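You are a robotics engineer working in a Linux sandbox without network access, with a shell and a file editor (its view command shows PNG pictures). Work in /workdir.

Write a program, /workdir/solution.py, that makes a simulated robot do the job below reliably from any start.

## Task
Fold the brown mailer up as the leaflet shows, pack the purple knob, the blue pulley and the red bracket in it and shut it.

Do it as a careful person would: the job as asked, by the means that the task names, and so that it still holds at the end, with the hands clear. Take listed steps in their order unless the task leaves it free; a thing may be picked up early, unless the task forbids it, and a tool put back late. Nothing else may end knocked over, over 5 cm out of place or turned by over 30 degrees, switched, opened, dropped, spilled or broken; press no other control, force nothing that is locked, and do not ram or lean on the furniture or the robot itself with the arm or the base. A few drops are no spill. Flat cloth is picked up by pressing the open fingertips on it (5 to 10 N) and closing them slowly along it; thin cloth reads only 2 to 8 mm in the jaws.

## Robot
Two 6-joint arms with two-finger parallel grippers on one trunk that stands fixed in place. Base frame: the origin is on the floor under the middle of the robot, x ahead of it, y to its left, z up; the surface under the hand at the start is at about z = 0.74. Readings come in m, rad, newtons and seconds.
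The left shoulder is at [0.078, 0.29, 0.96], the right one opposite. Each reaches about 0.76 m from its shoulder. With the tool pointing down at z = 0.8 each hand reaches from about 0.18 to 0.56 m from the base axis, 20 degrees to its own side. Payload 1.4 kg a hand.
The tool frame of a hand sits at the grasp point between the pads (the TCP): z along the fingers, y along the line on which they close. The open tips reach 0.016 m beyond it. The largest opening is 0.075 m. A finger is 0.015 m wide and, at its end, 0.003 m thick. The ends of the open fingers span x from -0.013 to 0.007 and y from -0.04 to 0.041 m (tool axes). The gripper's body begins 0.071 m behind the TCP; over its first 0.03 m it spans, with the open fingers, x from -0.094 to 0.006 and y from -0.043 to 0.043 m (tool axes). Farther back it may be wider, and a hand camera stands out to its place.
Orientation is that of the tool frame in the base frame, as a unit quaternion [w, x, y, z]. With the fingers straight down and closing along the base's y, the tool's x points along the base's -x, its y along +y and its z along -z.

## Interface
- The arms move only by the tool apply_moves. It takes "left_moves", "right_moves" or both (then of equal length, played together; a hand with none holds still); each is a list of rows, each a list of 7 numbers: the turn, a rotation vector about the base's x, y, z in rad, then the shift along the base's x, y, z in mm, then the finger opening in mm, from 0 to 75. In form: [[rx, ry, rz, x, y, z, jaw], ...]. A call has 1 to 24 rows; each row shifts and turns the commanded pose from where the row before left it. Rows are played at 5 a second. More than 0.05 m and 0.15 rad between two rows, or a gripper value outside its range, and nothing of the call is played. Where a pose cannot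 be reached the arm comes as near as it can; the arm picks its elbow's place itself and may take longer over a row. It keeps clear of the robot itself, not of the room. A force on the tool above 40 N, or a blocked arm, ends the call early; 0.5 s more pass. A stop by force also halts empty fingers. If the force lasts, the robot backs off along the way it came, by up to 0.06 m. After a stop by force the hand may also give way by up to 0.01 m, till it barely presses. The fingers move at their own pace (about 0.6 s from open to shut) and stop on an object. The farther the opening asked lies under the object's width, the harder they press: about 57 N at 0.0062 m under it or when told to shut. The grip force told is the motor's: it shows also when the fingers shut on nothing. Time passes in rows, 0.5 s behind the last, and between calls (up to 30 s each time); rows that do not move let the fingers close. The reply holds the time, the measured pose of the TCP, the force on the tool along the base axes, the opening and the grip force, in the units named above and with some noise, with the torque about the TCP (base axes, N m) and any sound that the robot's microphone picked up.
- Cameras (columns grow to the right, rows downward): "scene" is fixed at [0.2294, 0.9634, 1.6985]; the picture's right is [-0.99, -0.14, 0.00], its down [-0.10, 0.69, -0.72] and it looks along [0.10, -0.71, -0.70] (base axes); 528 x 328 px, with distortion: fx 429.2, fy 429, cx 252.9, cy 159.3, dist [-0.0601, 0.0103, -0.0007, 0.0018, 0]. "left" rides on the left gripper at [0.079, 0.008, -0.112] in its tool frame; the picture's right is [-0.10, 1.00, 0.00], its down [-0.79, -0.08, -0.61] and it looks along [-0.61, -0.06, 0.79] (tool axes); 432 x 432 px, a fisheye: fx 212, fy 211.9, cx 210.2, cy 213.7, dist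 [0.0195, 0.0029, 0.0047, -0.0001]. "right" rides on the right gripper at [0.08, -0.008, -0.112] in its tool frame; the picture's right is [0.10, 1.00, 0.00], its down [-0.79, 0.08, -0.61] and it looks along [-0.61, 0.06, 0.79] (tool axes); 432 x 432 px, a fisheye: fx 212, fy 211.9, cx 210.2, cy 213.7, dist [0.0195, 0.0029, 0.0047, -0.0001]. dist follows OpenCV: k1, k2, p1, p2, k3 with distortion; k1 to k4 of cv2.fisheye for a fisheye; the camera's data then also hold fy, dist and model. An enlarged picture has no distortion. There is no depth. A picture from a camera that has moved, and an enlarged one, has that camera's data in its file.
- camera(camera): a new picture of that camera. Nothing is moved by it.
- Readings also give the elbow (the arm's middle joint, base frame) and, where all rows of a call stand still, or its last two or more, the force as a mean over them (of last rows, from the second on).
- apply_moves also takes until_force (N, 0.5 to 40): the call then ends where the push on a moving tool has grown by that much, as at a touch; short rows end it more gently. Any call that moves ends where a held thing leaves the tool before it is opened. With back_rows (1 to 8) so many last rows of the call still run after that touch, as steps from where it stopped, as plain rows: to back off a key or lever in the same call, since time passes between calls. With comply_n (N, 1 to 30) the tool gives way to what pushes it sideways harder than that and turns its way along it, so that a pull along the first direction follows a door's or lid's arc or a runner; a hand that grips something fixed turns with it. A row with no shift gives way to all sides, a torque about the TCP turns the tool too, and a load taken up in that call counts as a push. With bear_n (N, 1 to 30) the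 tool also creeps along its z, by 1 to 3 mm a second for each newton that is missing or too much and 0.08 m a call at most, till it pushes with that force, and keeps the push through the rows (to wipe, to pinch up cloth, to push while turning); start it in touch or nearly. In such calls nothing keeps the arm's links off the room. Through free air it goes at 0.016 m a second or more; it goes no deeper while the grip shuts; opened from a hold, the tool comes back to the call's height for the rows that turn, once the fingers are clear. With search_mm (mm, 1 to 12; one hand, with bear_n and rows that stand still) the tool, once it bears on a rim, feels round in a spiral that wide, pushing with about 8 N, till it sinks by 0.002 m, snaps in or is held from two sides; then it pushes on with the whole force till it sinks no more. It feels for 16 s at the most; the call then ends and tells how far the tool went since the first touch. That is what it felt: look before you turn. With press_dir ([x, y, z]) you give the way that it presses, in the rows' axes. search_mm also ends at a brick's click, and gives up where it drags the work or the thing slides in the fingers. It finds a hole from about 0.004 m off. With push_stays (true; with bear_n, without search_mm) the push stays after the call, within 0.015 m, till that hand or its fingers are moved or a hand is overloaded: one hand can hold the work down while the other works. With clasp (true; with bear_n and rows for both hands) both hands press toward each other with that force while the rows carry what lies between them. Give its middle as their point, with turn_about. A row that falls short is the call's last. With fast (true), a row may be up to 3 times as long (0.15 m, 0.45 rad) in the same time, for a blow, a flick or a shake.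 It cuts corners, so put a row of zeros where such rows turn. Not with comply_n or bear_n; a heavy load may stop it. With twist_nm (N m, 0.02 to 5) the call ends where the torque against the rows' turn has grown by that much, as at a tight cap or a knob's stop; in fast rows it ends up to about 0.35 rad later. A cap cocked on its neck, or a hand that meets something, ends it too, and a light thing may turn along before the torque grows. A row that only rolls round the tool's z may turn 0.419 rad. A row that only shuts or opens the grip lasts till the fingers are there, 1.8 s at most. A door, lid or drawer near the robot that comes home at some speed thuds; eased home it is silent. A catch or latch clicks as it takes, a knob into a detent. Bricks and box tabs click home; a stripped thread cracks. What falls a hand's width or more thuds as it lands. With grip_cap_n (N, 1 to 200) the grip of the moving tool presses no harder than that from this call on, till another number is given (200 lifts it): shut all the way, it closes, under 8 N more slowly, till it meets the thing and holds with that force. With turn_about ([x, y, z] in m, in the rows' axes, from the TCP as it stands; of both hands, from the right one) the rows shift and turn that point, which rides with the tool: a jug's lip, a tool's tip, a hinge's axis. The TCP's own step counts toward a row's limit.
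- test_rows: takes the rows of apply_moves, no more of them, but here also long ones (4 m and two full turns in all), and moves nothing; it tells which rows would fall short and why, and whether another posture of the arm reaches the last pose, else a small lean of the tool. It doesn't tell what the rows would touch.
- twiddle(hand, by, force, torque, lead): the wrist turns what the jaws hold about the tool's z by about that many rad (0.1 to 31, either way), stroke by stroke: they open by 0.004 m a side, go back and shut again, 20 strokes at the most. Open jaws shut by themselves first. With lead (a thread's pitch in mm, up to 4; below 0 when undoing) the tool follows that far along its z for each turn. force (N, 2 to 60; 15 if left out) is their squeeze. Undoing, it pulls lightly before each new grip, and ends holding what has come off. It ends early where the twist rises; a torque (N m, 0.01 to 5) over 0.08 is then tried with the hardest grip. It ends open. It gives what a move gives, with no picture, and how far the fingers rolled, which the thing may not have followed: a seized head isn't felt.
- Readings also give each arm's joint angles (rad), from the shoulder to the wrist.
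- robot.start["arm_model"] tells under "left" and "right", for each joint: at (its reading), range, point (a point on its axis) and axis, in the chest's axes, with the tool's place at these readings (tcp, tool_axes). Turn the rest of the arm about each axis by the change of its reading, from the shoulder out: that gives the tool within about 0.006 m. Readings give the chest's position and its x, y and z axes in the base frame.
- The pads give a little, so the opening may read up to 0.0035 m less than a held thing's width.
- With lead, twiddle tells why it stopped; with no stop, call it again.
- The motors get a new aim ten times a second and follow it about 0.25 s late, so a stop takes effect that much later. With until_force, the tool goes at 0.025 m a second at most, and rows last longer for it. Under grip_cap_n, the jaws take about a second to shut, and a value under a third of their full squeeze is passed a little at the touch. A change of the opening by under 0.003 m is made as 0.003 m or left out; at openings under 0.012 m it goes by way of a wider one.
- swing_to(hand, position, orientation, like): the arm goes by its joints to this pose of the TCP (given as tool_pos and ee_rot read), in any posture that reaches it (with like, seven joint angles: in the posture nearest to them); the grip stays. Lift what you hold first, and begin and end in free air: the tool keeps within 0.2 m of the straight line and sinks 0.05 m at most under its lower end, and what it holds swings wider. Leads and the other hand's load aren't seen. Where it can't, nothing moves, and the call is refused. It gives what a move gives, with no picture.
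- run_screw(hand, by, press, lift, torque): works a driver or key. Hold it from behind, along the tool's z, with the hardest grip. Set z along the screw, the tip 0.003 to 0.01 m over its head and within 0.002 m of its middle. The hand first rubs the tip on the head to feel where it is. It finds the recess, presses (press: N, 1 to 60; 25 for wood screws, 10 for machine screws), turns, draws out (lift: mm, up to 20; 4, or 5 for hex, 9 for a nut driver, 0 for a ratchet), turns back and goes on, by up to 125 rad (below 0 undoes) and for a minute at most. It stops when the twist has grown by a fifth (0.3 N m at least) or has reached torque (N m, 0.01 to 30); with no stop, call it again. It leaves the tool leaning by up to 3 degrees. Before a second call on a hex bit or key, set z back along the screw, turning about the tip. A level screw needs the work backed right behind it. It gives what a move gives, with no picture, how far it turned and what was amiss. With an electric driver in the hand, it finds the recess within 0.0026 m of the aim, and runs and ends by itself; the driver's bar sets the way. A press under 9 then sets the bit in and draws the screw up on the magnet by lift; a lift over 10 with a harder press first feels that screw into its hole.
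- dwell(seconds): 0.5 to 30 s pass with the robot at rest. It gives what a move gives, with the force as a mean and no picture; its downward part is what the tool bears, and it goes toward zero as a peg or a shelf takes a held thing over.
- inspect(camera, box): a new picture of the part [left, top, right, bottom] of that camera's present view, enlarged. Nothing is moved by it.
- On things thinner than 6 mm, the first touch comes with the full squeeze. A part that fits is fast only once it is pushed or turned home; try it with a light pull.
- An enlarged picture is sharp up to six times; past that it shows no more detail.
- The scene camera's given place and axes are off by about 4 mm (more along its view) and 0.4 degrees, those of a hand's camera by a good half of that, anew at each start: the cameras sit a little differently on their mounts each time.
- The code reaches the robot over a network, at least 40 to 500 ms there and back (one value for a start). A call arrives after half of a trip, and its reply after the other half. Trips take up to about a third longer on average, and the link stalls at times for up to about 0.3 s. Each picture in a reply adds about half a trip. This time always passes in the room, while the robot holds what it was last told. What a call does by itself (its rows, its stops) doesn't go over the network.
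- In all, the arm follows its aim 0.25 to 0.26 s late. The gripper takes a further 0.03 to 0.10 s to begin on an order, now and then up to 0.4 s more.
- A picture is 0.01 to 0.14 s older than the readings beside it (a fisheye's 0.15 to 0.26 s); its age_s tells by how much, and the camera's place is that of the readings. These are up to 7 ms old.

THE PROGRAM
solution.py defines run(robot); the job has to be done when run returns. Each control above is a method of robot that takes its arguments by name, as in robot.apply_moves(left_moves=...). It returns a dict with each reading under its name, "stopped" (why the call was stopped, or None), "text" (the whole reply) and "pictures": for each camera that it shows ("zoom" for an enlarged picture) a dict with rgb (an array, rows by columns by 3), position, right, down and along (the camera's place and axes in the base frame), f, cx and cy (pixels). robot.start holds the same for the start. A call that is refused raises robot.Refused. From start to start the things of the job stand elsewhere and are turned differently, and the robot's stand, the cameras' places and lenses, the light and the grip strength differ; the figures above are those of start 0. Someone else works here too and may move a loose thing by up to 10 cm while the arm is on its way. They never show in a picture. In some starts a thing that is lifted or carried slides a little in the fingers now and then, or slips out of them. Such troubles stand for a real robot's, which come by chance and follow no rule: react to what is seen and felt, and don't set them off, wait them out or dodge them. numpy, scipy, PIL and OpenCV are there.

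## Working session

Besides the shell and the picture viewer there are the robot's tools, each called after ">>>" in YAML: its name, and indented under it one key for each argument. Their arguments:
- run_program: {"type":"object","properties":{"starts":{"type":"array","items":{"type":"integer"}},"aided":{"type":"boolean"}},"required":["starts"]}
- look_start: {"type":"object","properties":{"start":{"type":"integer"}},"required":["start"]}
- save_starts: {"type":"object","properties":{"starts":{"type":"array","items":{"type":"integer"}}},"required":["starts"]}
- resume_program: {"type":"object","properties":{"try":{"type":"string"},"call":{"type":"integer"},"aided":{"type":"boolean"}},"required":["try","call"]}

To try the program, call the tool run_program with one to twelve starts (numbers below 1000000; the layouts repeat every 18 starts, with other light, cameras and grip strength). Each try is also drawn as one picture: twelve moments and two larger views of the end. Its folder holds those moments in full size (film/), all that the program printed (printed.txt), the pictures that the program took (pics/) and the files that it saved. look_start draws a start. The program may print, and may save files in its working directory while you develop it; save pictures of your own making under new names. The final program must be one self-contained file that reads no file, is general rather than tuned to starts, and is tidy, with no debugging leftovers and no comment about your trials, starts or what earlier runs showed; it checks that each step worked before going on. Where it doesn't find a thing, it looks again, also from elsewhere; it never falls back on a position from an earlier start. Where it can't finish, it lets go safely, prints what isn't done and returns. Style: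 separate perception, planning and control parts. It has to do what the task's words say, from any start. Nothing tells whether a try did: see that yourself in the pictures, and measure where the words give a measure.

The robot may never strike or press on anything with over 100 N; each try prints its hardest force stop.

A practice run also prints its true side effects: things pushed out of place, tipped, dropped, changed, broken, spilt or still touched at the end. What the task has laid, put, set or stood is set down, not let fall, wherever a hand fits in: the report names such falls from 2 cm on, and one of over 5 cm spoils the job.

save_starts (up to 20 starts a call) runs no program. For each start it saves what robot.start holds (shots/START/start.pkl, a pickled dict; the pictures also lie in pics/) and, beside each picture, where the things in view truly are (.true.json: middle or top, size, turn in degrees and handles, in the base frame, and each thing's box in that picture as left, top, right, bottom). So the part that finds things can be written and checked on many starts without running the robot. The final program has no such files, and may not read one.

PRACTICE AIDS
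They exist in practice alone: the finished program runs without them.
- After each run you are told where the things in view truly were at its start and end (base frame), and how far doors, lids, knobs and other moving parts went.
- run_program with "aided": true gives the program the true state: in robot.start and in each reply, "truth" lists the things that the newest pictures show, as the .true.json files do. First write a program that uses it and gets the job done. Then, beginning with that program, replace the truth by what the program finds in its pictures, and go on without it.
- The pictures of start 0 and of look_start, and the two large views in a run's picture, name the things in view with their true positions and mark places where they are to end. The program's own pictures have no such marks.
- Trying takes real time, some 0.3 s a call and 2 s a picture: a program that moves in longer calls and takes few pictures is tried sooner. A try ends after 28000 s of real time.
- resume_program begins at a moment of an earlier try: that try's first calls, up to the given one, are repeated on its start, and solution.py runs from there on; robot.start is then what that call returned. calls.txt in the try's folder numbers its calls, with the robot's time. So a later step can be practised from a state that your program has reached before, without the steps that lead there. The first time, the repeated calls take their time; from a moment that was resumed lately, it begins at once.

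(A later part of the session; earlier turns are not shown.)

```bash
cd /workdir/dev; cat st3.py st4.py steps.py
```

```text
from st2 import *
from scipy.optimize import least_squares
PIV={'front':(-61.5,0),'back':(61.5,0),'lid':(119,0),'tuck':(238.6,0)}
for n,s_ in (('L',1),('R',-1)): PIV.update({'bear'+n:(91,95*s_),'fear'+n:(-91.3,95*s_),'outer'+n:(0,98.3*s_),'top'+n:(0,156.4*s_),'inner'+n:(0,163*s_),'wing'+n:(177,87*s_)})
def true_state(C):
    """box pose (6 DOF) and angles from the listed panels"""
    T={k:C.truth['brown mailer '+v] for k,v in TRUE.items() if 'brown mailer '+v in C.fresh}
    A={**{k:C.truth['brown mailer '+v]['now'] for k,v in TRUE.items() if 'brown mailer '+v in C.truth}}; free=[k for k in ('front','back','lid') if k not in T]
    m=C.truth['brown mailer']; B0=truth_box([m])
    def un(x): return B0@pose(rotv(x[3:6]/200),x[:3]),{**A,**{k:A.get(k,0)+x[6+i] for i,k in enumerate(free)}}
    def res(x):
        B,a=un(x); PT=panel_poses(a); r=[app(B,[0,0,1.4])-1000*np.array(m['centre'])] if 'brown mailer' in C.fresh else []
        for k,t in T.items():
            F=B@PT[k]; r.append(app(F,[*PIV[k],1.4])-1000*np.array(t['pivot'])); r.append(60*(F[:3,:3]@[*PANELS[k][2],0]-t['axis']))
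        return np.r_[np.ravel(r),x[6:]*0.02,x[:6]*0.002]
    o=least_squares(res,np.zeros(6+len(free))); B,a=un(o.x)
    return B,a,np.sqrt(np.mean(o.fun**2))
def flat(B): return pose(rz(np.degrees(np.arctan2(-B[0,1],B[1,1]))),[B[0,3],B[1,3],TABLE])
def pitched(a,u): return about([u,0,THICK/2],[0,1,0],np.radians(a))
def mir(h,T): return T if h=='left' else MIR@T@MIR
def vecm(h,B,v): return B[:3,:3]@(np.array(v,float)*[1,SIDE[h],1])
class Front:
    """a hand that pinches the front wall; G is the tool in the wall's flat coordinates as the left hand sees it"""
    def __init__(s,C,h,v=48,side=15,depth=28):
        s.C,s.h=C,h; R=ry(-90)@rx(-side)@rz(-90)@DOWN; s.G=pose(R,np.array([-120+depth,v,THICK/2])-R@[-1.5,0,TIP])
    def __call__(s,a=90,B=None,push=(0,0,0),jaw=0,step=14,back=0,extra=0):
        B=s.C.B if B is None else B; T=panel_poses(dict(front=a))['front']@s.G
        T=about(app(T,[0,0,TIP]),[0,1,0],np.radians(extra))@T@pose(None,[0,0,-back])
        return Aim(B@mir(s.h,T),jaw,vecm(s.h,s.C.B,push),step)
    def refit(s,B,a):
        G=inv(panel_poses(dict(front=a))['front'])@mir(s.h,inv(B)@s.C.arm[s.h].true()); D=inv(s.G)@G
        s.C.log('front grip',np.round(app(G,[-1.5,0,TIP]),1),np.round(np.degrees(vec(D[:3,:3])),1)); s.G=G
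def back_over(C,g,h='left',fore=30):
    o=OTHER[h]; fl=at(C,o,yaw=-30,lean=(-22,25)); C.touch=('wingL','lid'); C.ang=dict(back=55,wingL=18)
    C.move({o:[fl((-30,0,30)),fl((-30,0,THICK),step=10),fl((-30,0,THICK),push=(0,0,-20))]},'hold')
    C.move({h:[g(75,12,25),g(94,4,fore,push=(0,0,-3))]},'94',ang=dict(back=94,wingL=4))
    C.move({h:[g(96,4,fore,push=(0,0,-6))],o:[fl((-30,0,THICK)),fl((-42,0,20)),fl((-85,0,45)),at(C,o,yaw=-40,lean=(-15,30))((-110,190,110))]},'off')
    for th,l in ((122,-5),(152,-10)): C.move({h:[g(th-14,0,fore,lid=l+2,push=(0,0,-6)),g(th,0,fore,lid=l,push=(0,0,-6))]},str(th),ang=dict(back=th,lid=l,wingL=0))
    C.dwell(6,'held')
    C.move({h:[g(125,0,fore,lid=-5,push=(0,0,-4)),g(105,0,fore,lid=-4,push=(0,0,-2)),g(84,2,fore,lid=-2)]},'84',ang=dict(back=84,lid=-2))
def front_tilt(C,g,h='left',fore=30,lift=120,air=pose(rz(18),[385,10,TABLE])):
    C.locate(); g.refit(89,2,fore); C.touch=('wingL','lid'); C.ang=dict(back=80)
    C.move({h:[g(76,5,fore,lift=20),g(68,7,fore,lift=50),g(60,8,fore,lift=lift,B=air,step=20)]},'tilt',ang=dict(back=68,lid=0,tilt=14,lift=lift),wait=2); C.B=air
def front_pinch(C,g,h='left',fore=30,t=50,lift=120,goal=pose(None,[395,-20,TABLE])):
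    o=OTHER[h]; f=Front(C,o,56,22); C.touch=('wingL','lid','front'); air=C.B
    B,A=(air@pose(None,[0,0,lift])@pitched(14,61.5),{}) if C.robot is None else true_state(C)[:2]
    tilt=np.degrees(np.arcsin(-B[2,0])); level=B@inv(pitched(tilt,61.5)); C.B=flat(level); C.log('air',tilt,inv(air)@level)
    E=app(inv(C.B)@B@panel_poses(A)['front'],[-120,SIDE[o]*56,1.4]); R=ry(-t)@rx(-22)@rz(-90)@DOWN
    k=lambda du,dz,step=30:Aim(C.B@about([0,SIDE[o]*56,E[2]],[1,0,0],np.arcsin(B[2,1]))@mir(o,pose(R,np.array([E[0]+du,56,E[2]+dz])-R@[-1.5,0,TIP])),46,np.zeros(3),step)
    C.move({o:[k(-25,25)]},'pre'); C.shot('air',o); C.move({o:[k(-16,2),k(28,0,step=10)]},'fork'); C.shot('fork',o)
    T=f(90-t-26,level@pitched(26,61.5))
    C.move({o:[T._replace(T=lerp(k(28,0).T,T.T,0.7),jaw=40),T._replace(jaw=12),T]},'pinch',wait=3,ang=dict(tilt=26,front=14,back=80))
    if C.robot: B,A,e=true_state(C); f.refit(B,A['front'])
    D=inv(air@pose(None,[0,0,lift]))@level; L=[];F=[]
    for w in np.linspace(0,1,15)[1:]:
        Bw=lerp(air,goal,np.interp(w,[.3,.9],[0,1])); z=lift*np.interp(w,[.3,1],[1,0]); th=np.interp(w,[0,1],[60,80])
        L.append(g(th,np.interp(w,[0,1],[8,3]),fore,lift=z,B=Bw,step=40)); F.append(f(np.interp(w,[0,.3,.8],[14,50,90]),Bw@pose(None,[0,0,z])@lerp(D,np.eye(4),min(1,w*1.5))@pitched((80-th)*26/20,61.5),step=40))
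    C.move({h:L,o:F},'down',ang=dict(front=90,tilt=0,lift=0)); C.B=goal
    C.move({o:[F[-1]._replace(push=np.array([0,0,-8.]))]},'press')
    T=L[-1]._replace(jaw=30,step=20); C.move({h:[T,T,T._replace(T=T.T@pose(None,[0,0,-60]))]},'free')
    if C.robot: B,A,e=true_state(C); f.refit(B,A['front'])
    C.move({o:[f(90),f(90,push=(0,0,-12))]},'placed'); C.shot('placed',h); C.locate()
    return f

def back_crease(C,g,h='left',fore=30,top=156):
    o=OTHER[h]; C.touch=('wingL','lid','back'); C.ang=dict(back=96,wingL=4); p=at(C,o,yaw=-40,lean=(0,20))
    C.move({h:[g(110,2,fore,lid=-2,push=(0,0,-6)),g(124,0,fore,lid=-4,push=(0,0,-6)),g(138,0,fore,lid=-6,push=(0,0,-6))],o:[p((-40,240,120)),p((45,220,90))]},'138',ang=dict(back=132,lid=0,wingL=0))
    def k(a,F,dz=0): return p((61.5-47*cosd(180-a)+1.4*sind(a),40,1.4+47*sind(a)+1.4+dz),push=(0,0,-F),step=30 if dz else 8)
    C.move({o:[p((36,130,65)),k(134,0,18),k(136,3)]},'land')
    C.move({o:[k(143,6),k(150,8),k(top,9)],h:[g(143,-1,fore,lid=-8,push=(0,0,-4)),g(148,-3,fore,lid=-10,push=(0,0,-4)),g(152,-5,fore,lid=-10,push=(0,0,-4))]},'crease',ang=dict(back=top,lid=-10))
    C.dwell(9,'held')
    C.move({o:[k(146,0),k(140,0,25),p((36,130,70)),p((30,230,100))],h:[g(142,0,fore,lid=-6,push=(0,0,-5))]},'off',ang=dict(back=136,lid=0))
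    C.move({h:[g(125,0,fore,lid=-4,push=(0,0,-4)),g(105,0,fore,lid=-3,push=(0,0,-2)),g(90,2,fore,lid=-1)],o:[at(C,o,yaw=-40,lean=(-15,25))((-110,190,160))]},'90',ang=dict(back=90,lid=-1))
from st3 import *
from body import FINGER
def _edges():
    z=np.arange(16,-41,-2.); zs=[16,8,0,-10,-20,-30,-41][::-1]; b=np.interp(z,zs,[-7,-15,-23,-32,-42,-52,-70][::-1]); t=np.interp(z,zs,[2.5,4,5.5,9,13,18,22][::-1])
    return np.array([(x,y,zz) for zz,bb,tt in zip(z,b,t) for x in np.linspace(bb,5,6) for y in (0,tt)])
EDGES=_edges()
def inside(P,poly):
    a=poly; d=np.roll(poly,-1,0)-a; w=P[:,None,:2]-a
    return (((w[...,1]<0)!=(w[...,1]<d[:,1]))&(w[...,0]<d[:,0]*w[...,1]/np.where(d[:,1]==0,1e-9,d[:,1]))).sum(1)%2==1
def against(panel,ang,spot,R,jaw=0,finger=0,gap=0):
    """tool pose (box frame, left-hand view) whose finger touches the panel's underside, the tip over `spot`"""
    F=panel_poses(ang)[panel]; T=pose(R,app(F,[*spot,0])-R@[-1.5,finger*jaw/2,TIP]); f=EDGES+[0,jaw/2,0]
    P=app(inv(F)@T,np.concatenate([f*[1,s,1] for s in ((finger,) if finger else (1,-1))])); d=P[inside(P,PANELS[panel][3]),2].max()
    return pose(None,-(d+gap)*F[:3,2])@T
def A_(C,h,T,jaw=0,push=(0,0,0),step=14): return Aim(C.B@mir(h,T),jaw,vecm(h,C.B,push),step)
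def table(keys,x):
    K=np.array(keys,float); return [np.interp(x,K[:,0],K[:,i]) for i in range(1,K.shape[1])]
def sync(C,f=None):
    if C.robot is None: return
    B,A,e=true_state(C); C.B=flat(B); C.ang={**C.ang,'front':A['front'],'back':A['back']}
    if f: f.refit(B,A['front'])
def side_ang(C,h,**kw): return {(k+('L' if h=='left' else 'R') if k not in('front','back','lid','tuck') else k):v for k,v in kw.items()}
def ears(C,h,top=152):
    W=dict(front=C.ang['front'],back=C.ang['back']); S=lambda **k:side_ang(C,h,**k); p=at(C,h)
    def e(name,a,F=1.5,step=14):
        keys=[(0,0,-6,14),(45,0,-10,16),(90,0,-18,22),(155,0,-14,22)] if name=='fear' else [(0,0,0,46),(45,0,-18,44),(70,-20,-24,44),(100,-75,-20,39),(155,-85,-20,36)]
        y,lu,lv=table(keys,a); ang=dict(W,**{name+'L':a}); T=against(name+'L',ang,(-61.5-28 if name=='fear' else 61.5+21,95+42),attitude(y,(lu,lv)))
        return A_(C,h,T,0,F*panel_poses(ang)[name+'L'][:3,2],step)
    up=lambda A,d,step=30:A._replace(T=pose(None,vecm(h,C.B,d))@A.T,push=np.zeros(3),step=step)
    C.touch=tuple(S(fear=0)); s=e('fear',-18,0)
    C.move({h:[p((-20,215,110),lean=(-15,35)),up(s,(0,10,55)),s]},'f0')
    C.move({h:[e('fear',a) for a in(0,20,40,60,80,100)]},'f100',ang=S(fear=100))
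    C.move({h:[e('fear',a) for a in(118,135,top)]},'fover',ang=S(fear=top),wait=10)
    s=e('fear',95,0); C.move({h:[e('fear',125,0),s,up(s,(0,12,45))]},'foff',ang=S(fear=85))
    C.touch=tuple(S(bear=0)); s=e('bear',-20,0)
    C.move({h:[p((0,175,70),lean=(-5,40)),up(s,(0,45,10)),s]},'b0')
    C.move({h:[e('bear',a) for a in(0,20,40,60,80,100)]},'b100',ang=S(bear=100))
    C.move({h:[e('bear',a) for a in(118,135,top)]},'bover',ang=S(bear=top),wait=10)
    s=e('bear',95,0); C.move({h:[e('bear',125,0),s,up(s,(-10,30,35))]},'boff',ang=S(bear=85))
def flap(C,h,f,wall=86,u=-22,lift=50):
    o=OTHER[h]; S=lambda **k:side_ang(C,h,**k); C.touch=tuple(S(inner=0,outer=0,top=0,fear=0,bear=0)); p=at(C,h); down=(0,0,-12)
    def k(a,t=0,i=0,lv=50,d=42,J=0,F=0,gap=None,step=12):
        ang=dict(outerL=a,topL=t,innerL=i); R=attitude(0,(np.interp(a+t,[60,135],[-10,-19]),lv)); PT=panel_poses(ang)
        for _ in range(1 if gap is None else 4):
            T=against('innerL',ang,(u,163+d),R,J,-1)
            if gap is not None:
                P=app(T,(EDGES+[0,J/2,0])); P=P[P[:,2]<max(60,P[:,2].min()+1)]; J=float(np.clip(J+(99.7+gap-P[:,1].min())/cosd(lv),0,74))
        return A_(C,h,T,J,F*PT['innerL'][:3,2],step)
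    C.move({h:[p((u-10,250,45),lean=(-10,50)),p((u-10,240,5),lean=(-10,50))],o:[f(wall),f(wall,pose(None,[0,0,lift])@C.B,step=20)]},'lift',ang=dict(tilt=23,front=wall-23))
    C.move({h:[p((u-10,205,5),lean=(-10,50),step=10)]},'under')
    C.move({h:[k(17),k(21),k(25),k(28)],o:[f(wall,pose(None,[0,0,lift*w])@C.B,step=20) for w in(.7,.35,0)]+[f(wall,push=down)]},'down',ang=S(tilt=0,front=wall,outer=28) if 0 else {**S(outer=28),'tilt':0,'front':wall})
    C.move({h:[k(a,lv=np.interp(a,[30,60,90],[50,45,30]),F=1) for a in(40,52,64,77,90)]},'up',ang=S(outer=90)); C.shot('up',o)
    C.move({h:[k(90,20,lv=28,F=2.5),k(90,45,lv=25,J=25,F=3),k(90,68,lv=23,J=50,F=3,gap=20)],o:[f(90,push=down)]},'t68',ang=S(top=68))
    C.move({h:[k(90,90,lv=20,J=60,F=3,gap=10)]},'t90',ang=S(top=90)); C.shot('t90',o)
    C.move({h:[k(90,90,15,lv=15,J=60,F=3,gap=3,step=6),k(90,90,32,lv=9,J=50,F=3,gap=0,step=6)]},'i32',ang=S(inner=32))
    C.move({h:[k(90,90,47,lv=3,J=40,F=2,gap=0,step=5),k(90,90,62,lv=0,J=30,F=1,gap=0,step=5)]},'i62',ang=S(inner=62)); C.shot('i62',o)
    E=k(90,90,90,lv=0,J=10,gap=0,step=5)
    C.move({h:[k(90,90,76,lv=0,J=20,gap=0,step=5),E,E._replace(jaw=0)]},'shut',ang=S(inner=90),wait=4); C.log(C.r['text'][-300:]); C.shot('shut',o)
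    C.move({h:[E._replace(jaw=30)]},'open',wait=4)

def nudge(C,h,to=96):
    C.touch=tuple(side_ang(C,h,wing=0)); R=attitude(0,(0,50)); p=at(C,h,lean=(0,50)); b=C.ang['back']
    k=lambda a,F=0:A_(C,h,against('wingL',dict(back=a),(185,116),R),0,(-F,0,0))
    s=k(min(b,80)-10); out=lambda A,d:A._replace(T=pose(None,vecm(h,C.B,d))@A.T,step=30,push=np.zeros(3))
    C.move({h:[p((10,190,100)),out(s,(0,55,0)),s]},'n0')
    C.move({h:[k(82,1),k(90,1.5),k(to,1.5)]},'nudge',ang=dict(back=92),wait=3)
    C.move({h:[k(84),out(k(84),(0,60,0))]},'noff',ang=dict(back=90))
from mv import *
cosd=lambda a:np.cos(np.radians(a)); sind=lambda a:np.sin(np.radians(a))
def at(C,h,**fixed):
    return lambda p,**kw:aim(C.B,SIDE[h],p,**{**fixed,**kw})
def hold(C,h,u,v,force=15,above=25,**kw):
    f=at(C,h,**kw)
    return [f((u,v,above))],[f((u,v,THICK),step=10),f((u,v,THICK),push=(0,0,-force))]
def local_err(C,h): return C.B[:3,:3].T@C.err(h)*[1,SIDE[h],1]
def truth_angles(C): return {k:C.truth['brown mailer '+v]['now'] for k,v in TRUE.items() if 'brown mailer '+v in C.truth}
def pry(C,h,hinge,out,R,rise=36,N=8,others=({},{}),yaw=0,finger=1,extra=(0,0),above=80,jaw=46):
    """lift the free edge that lies R beyond the hinge point in direction out"""
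    o=np.array(out,float); f=at(C,h,yaw=yaw,lean=8*o+extra,jaw=jaw,finger=finger); H=np.array(hinge,float)
    P=lambda x,z:(*(H+o*x),z); push=lambda a,b:(*(-a*o),-b)
    C.move({h:[f(P(R+6,above)),f(P(R+6,15))],**others[0]})
    C.move({h:[f(P(R+6,0),step=8),f(P(R+6,0),push=push(0,6))],**others[1]},'touch'); C.level(h); C.locate()
    C.move({h:[f(P(R+2,0),push=push(2,6)),f(P(R-1,0),push=push(4,6)),f(P(R-1,0),push=push(6,5)),f(P(R-1,0),push=push(N,3))]},'edge')
    C.move({h:[f(P(R-1,2),push=push(N,0))]+[f(P((R-1)*cosd(a),2+R*sind(a)),push=push(N,0),step=4) for a in np.linspace(0,rise,5)[1:]]},'carry')
    return f,P
def back_wall(C,h='left',fore=-18):
    o=OTHER[h]
    up,down=hold(C,o,165,10,force=18,yaw=0,lean=(-18,22),jaw=0)
    C.touch=('wingL','lid','back','tuck','bearL')
    f,P=pry(C,h,(197,87),(0,1),49,36,8,({o:up},{o:down}),extra=(fore,0),above=60)
    C.move({h:[f(P(46,32)),f(P(60,30))]},'off')
    back_over(C,h,fore)
def back_over(C,h='left',fore=-18):
    o=OTHER[h]; C.touch=('wingL','lid','back','tuck','bearL')
    off,_=hold(C,o,165,10,force=18,yaw=0,lean=(-18,22),jaw=0); up,down=hold(C,o,-35,15,yaw=-70,lean=(-10,30),jaw=20)
    w=at(C,h,lean=(-5,48)); w0=at(C,h,lean=(fore+4,48))
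    C.move({h:[w0((185,152,30)),w0((185,144,3),step=8)],o:off+up+down},'ready')
    C.move({h:[w0((185,110,3),step=6)]},'wedge')
    arc=lambda a,r,v,**kw:w((61.5+r*cosd(a),v,r*sind(a)),step=10,**kw)
    C.move({h:[w0((179,98,21),step=8),arc(25,110,88)]},'a25')
    C.move({h:[arc(40,90,80),arc(55,72,78)]},'a55')
    C.move({h:[arc(70,60,76),arc(85,52,76)]},'a85')
    C.move({h:[arc(100,50,76),arc(115,50,76)]},'a115'); C.shot('a115',o)
    C.move({h:[arc(128,50,76),arc(140,50,76)]},'a140'); C.shot('a140',h)
    C.dwell(4)
    C.move({h:[arc(110,50,76),arc(80,55,76),arc(50,70,80),w((110,170,60))]},'free')
MIR=np.diag([1,-1,1,1.])
def local(C,h,T): return C.B@(T if h=='left' else MIR@T@MIR)
def held(C,h,panel,G,jaw=0):
    return lambda step=10,push=(0,0,0),**ang:Aim(local(C,h,panel_poses(ang)[panel]@G),jaw,C.B[:3,:3]@(np.array(push,float)*[1,SIDE[h],1]),step)
def back_pinch(C,h='left',fore=-14,phi=35):
    o=OTHER[h]; C.touch=('wingL','lid','back','tuck','bearL')
    off,_=hold(C,o,165,10,force=18,yaw=0,lean=(-18,22),jaw=0); up,down=hold(C,o,0,-25,20,yaw=-20,lean=(-15,25),jaw=0)
    R=rx(-90)@ry(fore)@DOWN; G=pose(R,np.array([197,87+22,THICK/2])-R@[-1.5,0,TIP])
    T=panel_poses(dict(wingL=phi))['wingL']@G
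    def fork(v,z,J=30,step=8): return Aim(local(C,h,pose(T[:3,:3],np.array([197,v,z])-T[:3,:3]@[-1.5,J/2,TIP])),J,np.zeros(3),step)
    g=held(C,h,'wingL',G)
    C.move({h:[fork(150,30,step=30),fork(142,6)],o:off+up+down},'ready')
    C.move({h:[fork(120,7),g(wingL=phi,step=5)._replace(jaw=8),g(wingL=phi)]},'pinch',wait=3)
    for th,la in ((20,0),(45,-5),(70,-25),(95,-50),(120,-75),(135,-90),(150,-105)):
        C.move({h:[g(wingL=phi,back=th,lid=la)]},f'th{th}')
    C.shot('over',o); C.dwell(3)
    C.move({h:[g(wingL=phi,back=th,lid=la) for th,la in((130,-85),(110,-68),(88,-50))]},'back')
    T=g(wingL=phi,back=88,lid=-50); C.move({h:[T._replace(jaw=25),T._replace(jaw=25),T._replace(jaw=25,T=T.T@pose(None,[0,0,-45]))]},'free'); C.shot('free',h)
def wing_grip(C,h,th,phi,fore,lid=0,B=None,push=(0,0,0),step=12,jaw=0,lift=0):
    R=rx(-90)@ry(fore)@DOWN; G=pose(R,np.array([197,120,THICK/2])-R@[-3,0,TIP-11])
    T=pose(None,[0,0,lift])@panel_poses(dict(back=th,lid=lid,wingL=phi))['wingL']@G; B=C.B if B is None else B
    return Aim(B@(T if h=='left' else MIR@T@MIR),jaw,B[:3,:3]@(np.array(push,float)*[1,SIDE[h],1]),step)
def back2(C,h='left',goal=pose(None,[410,0,TABLE])):
    o=OTHER[h]; C.touch=('wingL','lid','back','tuck','bearL')
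    off,_=hold(C,o,165,10,force=18,yaw=0,lean=(-18,22),jaw=0); fl=lambda:hold(C,o,-25,-10,20,yaw=-20,lean=(-15,25),jaw=0); up,down=fl()
    g=lambda *a,**k:wing_grip(C,h,*a,**k); T=g(0,35,-14).T
    def fork(v,z,J=30,step=8):
        R=(inv(C.B)@T)[:3,:3]; R=R if h=='left' else MIR[:3,:3]@R@MIR[:3,:3]
        return Aim(local(C,h,pose(R,np.array([200,v,z])-R@[-1.5,J/2,TIP])),J,np.zeros(3),step)
    C.move({h:[fork(150,30,step=30),fork(142,6)],o:off+up+down},'ready')
    C.move({h:[fork(120,7),g(0,35,-14,step=5,jaw=8),g(0,35,-14)]},'pinch',wait=3)
    C.move({h:[g(20,35,-14),g(45,30,-5)]},'45')
    C.move({h:[g(60,25,10)]},'60',wait=2)
    C.move({h:[g(75,18,18)]},'75',wait=2)
    C.move({h:[g(90,10,22)]},'90',wait=2)
    C.move({h:[g(96,10,22)]},'96',wait=2)
    C.move({h:[g(90,10,22)]},'90',wait=2)
    C.move({h:[g(70,15,18)]},'70',wait=2)
    C.move({h:[g(55,18,15)]},'55',wait=2)
    C.move({o:up},'off')
    C.move({h:[g(55,18,15,B=goal,lift=3),g(55,18,15,B=goal)]},'moved'); C.B=goal; C.shot('moved',o)
    if C.robot: C.status('goal',h)
    C.locate(); up,down=fl()
    C.move({o:up+down},'hold')
    C.move({h:[g(75,12,25),g(95,4,40,push=(0,0,-4)),g(115,0,48,push=(0,0,-10))]},'115')
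    C.move({o:up+[at(C,o,yaw=-20,lean=(-10,30))((-60,150,110))]},'off')
    C.move({h:[g(130,-3,48,lid=-3,push=(0,0,-10))]},'130')
    C.move({h:[g(146,-5,48,lid=-5,push=(0,0,-10))]},'146'); C.shot('over',o); C.dwell(4,'held')
    C.move({h:[g(125,0,48,push=(0,0,-6)),g(105,0,48,push=(0,0,-2)),g(87,0,48)]},'87')
    T=g(87,0,48,jaw=25); C.move({h:[T,T,T._replace(T=T.T@pose(None,[0,0,-45]))]},'free'); C.shot('free',h)
def front_wall(C,h='left'):
    o=OTHER[h]; C.touch=('front','floor','fearL','fearR')
    far=at(C,o,yaw=-60,lean=(-10,30))((-30,130,110)); f0=at(C,h,yaw=-60,lean=(-8,0),jaw=36)
    C.move({h:[f0((-20,190,140)),f0((-125,110,100))],o:[far]},"ready")
    pry2(C,h,(-61.5,-21),(-1,0),58.5,38,10,holder(C,o,32,30,yaw=-90,lean=(-5,36)),yaw=-90,finger=-1,jaw=24,extra=(0,24),above=70,force=24,tilt=15)
    H=holder(C,o,22,65,yaw=-90,lean=(-10,36)); shift=[holder(C,o,32,30,yaw=-90,lean=(-5,36))(15),H(15),H(THICK,step=10),H(THICK,push=(0,0,-24))]
    def g(a,push=3,lean=12):
        d=np.array([-cosd(a),sind(a)]); n=np.array([sind(a),cosd(a)]); pad=np.array([-sind(lean),cosd(lean)])
        tip=58.5*d-1.4*n-15*pad if a<90-lean else 43.5*d-1.4*n
        return at(C,h,yaw=-90,lean=(-lean,22),jaw=36,finger=-1,step=8)((-61.5+tip[0],68,1.4+tip[1]),push=(push*n[0],0,push*n[1]))
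    s=at(C,h,yaw=-90,lean=(-12,22),jaw=36,finger=-1)
    C.move({h:[s((-130,68,34)),s((-128,68,4),step=10)],o:shift},'seat')
    C.move({h:[s((-116,68,4),step=5),g(30),g(42)]},'42')
    C.move({h:[g(a) for a in(54,66,78,90)]},'90')
    C.move({h:[g(a,4) for a in(105,120,135,150)]},'150'); C.shot('over',o); C.dwell(4,'held')
    C.move({h:[g(a,0) for a in(130,110,90,80)]+[s((-68,68,75))]},'free'); C.shot('free',h)

def pry2(C,h,hinge,out,R,rise,N,holder,yaw=0,finger=1,extra=(0,0),above=80,jaw=46,force=22,up=30,tilt=8):
    """holder: function(z,push,step) in the other hand's frame"""
    g=OTHER[h]; o=np.array(out,float); f=at(C,h,yaw=yaw,lean=tilt*o+extra,jaw=jaw,finger=finger); H=np.array(hinge,float)
    P=lambda x,z:(*(H+o*x),z); push=lambda a,b:(*(-a*o),-b); back=lambda a:holder(THICK,push=(a*o[0],-a*o[1],-force))
    C.move({h:[f(P(R+7,above)),f(P(R+7,15))],g:[holder(max(above,up)),holder(up)]})
    C.move({h:[f(P(R+7,0),step=8),f(P(R+7,0),push=push(0,6))],g:[holder(THICK,step=10),back(0)]},'touch'); C.level(h)
    C.move({h:[f(P(R+2,0),push=push(2,6)),f(P(R-1,0),push=push(4,6)),f(P(R-1,0),push=push(6,5)),f(P(R-1,0),push=push(N,3))],g:[back(0),back(1),back(2.5),back(N/2)]},'edge')
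    C.move({h:[f(P(R-1,2),push=push(N,0))]+[f(P((R-1)*cosd(a),2+R*sind(a)),push=push(N,0),step=4) for a in np.linspace(0,rise,5)[1:]]},'carry')
    e=R*cosd(rise),R*sind(rise)
    C.move({h:[f(P(e[0]+6,e[1])),f(P(R+10,e[1]))],g:[back(0)]},'off')
    return f,P
def holder(C,h,u,v,**kw):
    f=at(C,h,**kw); return lambda z,**k:f((u,v,z),**k)
def front2(C,h='left',N=10,V=19,top=152):
    o=OTHER[h]; C.touch=('front','floor','fearL','fearR'); v=30
    H=lambda z,back=None,**k:at(C,o,yaw=-92,lean=(-11,41))((25,24,z),push=(0,0,0) if back is None else (-back,0,-V),**k)
    f=lambda u,z,push=(0,0,0),t=15,s=18,step=30:at(C,h,yaw=-90,finger=-1,jaw=24,lean=(-t,s))((u,v,z),push=push,step=step)
    far=at(C,o,yaw=-70,lean=(-10,35))((-10,100,110)); f0=at(C,h,yaw=-60,lean=(-8,10),jaw=24)
    C.move({h:[f0((-20,190,140)),f0((-125,110,100)),f(-127,70),f(-127,15)],o:[far,far,far,H(75),H(25)]},'ready')
    C.move({h:[f(-127,0,step=8),f(-127,0,(0,0,-6))],o:[H(THICK,step=10),H(THICK,0)]},'touch'); C.level(h)
    C.move({h:[f(-122,0,(2,0,-6)),f(-119,0,(4,0,-6)),f(-119,0,(6,0,-5)),f(-119,0,(N,0,-3))],o:[H(THICK,b) for b in(0,1,3,N*0.6)]},'edge')
    def g(a):
        r=np.interp(a,[25,50,80],[57.5,51,44]); lag=np.interp(a,[25,50,80],[0,7,0]); n=np.array([sind(a),0,cosd(a)]); M=0.0042*(0.45*a+6)/0.044
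        w=np.interp(a,[25,55],[1,0]); push=w*np.array([N,0,0])+(1-w)*M*n; b=a-lag
        return f(-61.5-r*cosd(b)-(1-w)*1.4*n[0],2+r*sind(b),push,t=np.interp(a,[90,145],[15,32]),s=np.interp(a,[25,110],[18,42]),step=5 if a<50 else 9),H(THICK,0.6*push[0])
    def go(angles,tag):
        P=[g(a) for a in angles]; C.ang['front']=angles[-1]; C.move({h:[p[0] for p in P],o:[p[1] for p in P]},tag)
    go([0,4,8,12,16,20,25],'25'); go([29,33,37,41,45,50,58],'58'); go([66,74,82,90],'90'); go([100,110,120],'120'); go([128,136,144,top],'over')
    C.shot('over',o); C.dwell(5,'held'); go([140,125,110],'110')
    C.ang['front']=80; C.move({h:[f(-66,46,s=35),f(-71,50,s=30),f(-71,80,s=30)],o:[H(THICK,0),H(THICK,0),H(THICK,0),H(30)]},'free'); C.shot('free',h)
class Wing:
    """poses of a hand that pinches the lid's wing"""
    def __init__(s,C,h,u=182): s.C,s.h,s.u,s.dv=C,h,u,0
    def T(s,th,phi,fore,pitch=0,lift=0,lid=0):
        R=rx(-90)@ry(fore)@DOWN; G=pose(R,np.array([s.u,120,THICK/2])-R@[-3,0,TIP-11])
        return pose(None,[0,s.dv,lift])@about([-61.5,0,THICK/2],[0,-1,0],np.radians(pitch))@panel_poses(dict(back=th,wingL=phi,lid=lid))['wingL']@G
    def __call__(s,th,phi,fore,pitch=0,lift=0,lid=0,B=None,push=(0,0,0),step=14,jaw=0):
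        B=s.C.B if B is None else B; T=s.T(th,phi,fore,pitch,lift,lid)
        return Aim(B@(T if s.h=='left' else MIR@T@MIR),jaw,B[:3,:3]@(np.array(push,float)*[1,SIDE[s.h],1]),step)
    def refit(s,th,phi,fore):
        g=lambda T:app(T,[-3,0,TIP-11]); p=g(inv(s.C.B)@s.C.arm[s.h].true())*[1,SIDE[s.h],1]; n=g(s.T(th,phi,fore)); rad=lambda p:np.hypot(p[0]-61.5,p[2]-1.4)
        s.u+=np.clip(rad(p)-rad(n),-6,6); s.dv+=p[1]-n[1]; s.C.log('refit',round(s.u,1),round(s.dv,1),np.round(p-n))
def back3(C,h='left',goal=pose(None,[400,0,TABLE])):
    o=OTHER[h]; C.touch=('wingL','lid','back','tuck','bearL'); g=Wing(C,h)
    off,_=hold(C,o,165,10,force=18,yaw=0,lean=(-18,22),jaw=0); fl=lambda:hold(C,o,-25,0,20,yaw=-20,lean=(-15,25),jaw=0); up,down=fl()
    def fork(v,z,J=30,step=8):
        R=g.T(0,35,-14)[:3,:3]; return Aim(local(C,h,pose(R,np.array([g.u+3,v,z])-R@[-1.5,J/2,TIP])),J,np.zeros(3),step)
    C.move({h:[fork(150,30,step=30),fork(142,6)],o:off+up+down},'ready')
    C.move({h:[fork(120,7),g(0,35,-14,step=5,jaw=8),g(0,35,-14)]},'pinch',wait=3)
    C.move({h:[g(20,35,-14),g(45,30,-5),g(60,25,10),g(75,18,18),g(98,10,22)]},'98',wait=3)
    C.move({h:[g(75,15,18),g(55,18,15)]},'55'); C.ang['back']=55
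    C.move({o:up},'off')
    C.move({h:[g(55,18,15,B=goal,lift=3),g(55,18,15,B=goal)]},'moved'); C.B=goal
    C.locate(); g.refit(55,18,15)
    up,down=hold(C,o,-88,0,18,above=30,yaw=-30,lean=(-15,25),jaw=0)
    C.move({o:up+down},'hold')
    C.move({h:[g(50,18,15,10),g(45,15,18,25),g(42,12,22,40),g(42,10,24,52)]},'pitch',wait=6); C.snap('pitch',at=(0,0,100),half=80)
    C.move({o:[up[0],hold(C,o,-110,60,above=70,yaw=-30,lean=(-15,25))[0][0]]},'off')
    C.move({h:[g(45,12,22,40),g(48,15,18,25),g(50,18,15,10),g(52,18,15)]},'down')
    C.locate(); g.refit(52,18,15); up,down=fl(); C.ang['front']=22
    C.move({o:[hold(C,o,-25,0,above=60,yaw=-20,lean=(-15,25))[0][0]]+up+down},'hold')
    C.move({h:[g(75,12,25),g(94,4,38,push=(0,0,-3))]},'94'); C.ang['back']=94
    C.move({h:[g(96,4,39,push=(0,0,-6))],o:up+[at(C,o,yaw=-20,lean=(-15,25))((-85,0,75)),at(C,o,yaw=-20,lean=(-10,30))((-90,190,110))]},'off')
    for th,l in ((108,-2),(122,-5),(137,-8),(150,-10)): C.move({h:[g(th,0,44,lid=l,push=(0,0,-6))]},str(th)); C.ang['back']=th
    C.shot('over',o); C.dwell(6,'held')
    C.move({h:[g(125,0,44,lid=-5,push=(0,0,-4)),g(105,0,44,lid=-4,push=(0,0,-2)),g(90,0,44,lid=-3)]},'87'); C.ang['back']=87
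    T=g(90,0,44,lid=-3,jaw=30); C.move({h:[T,T,T._replace(T=T.T@pose(None,[0,0,-70]))]},'free'); C.shot('free',h)
```

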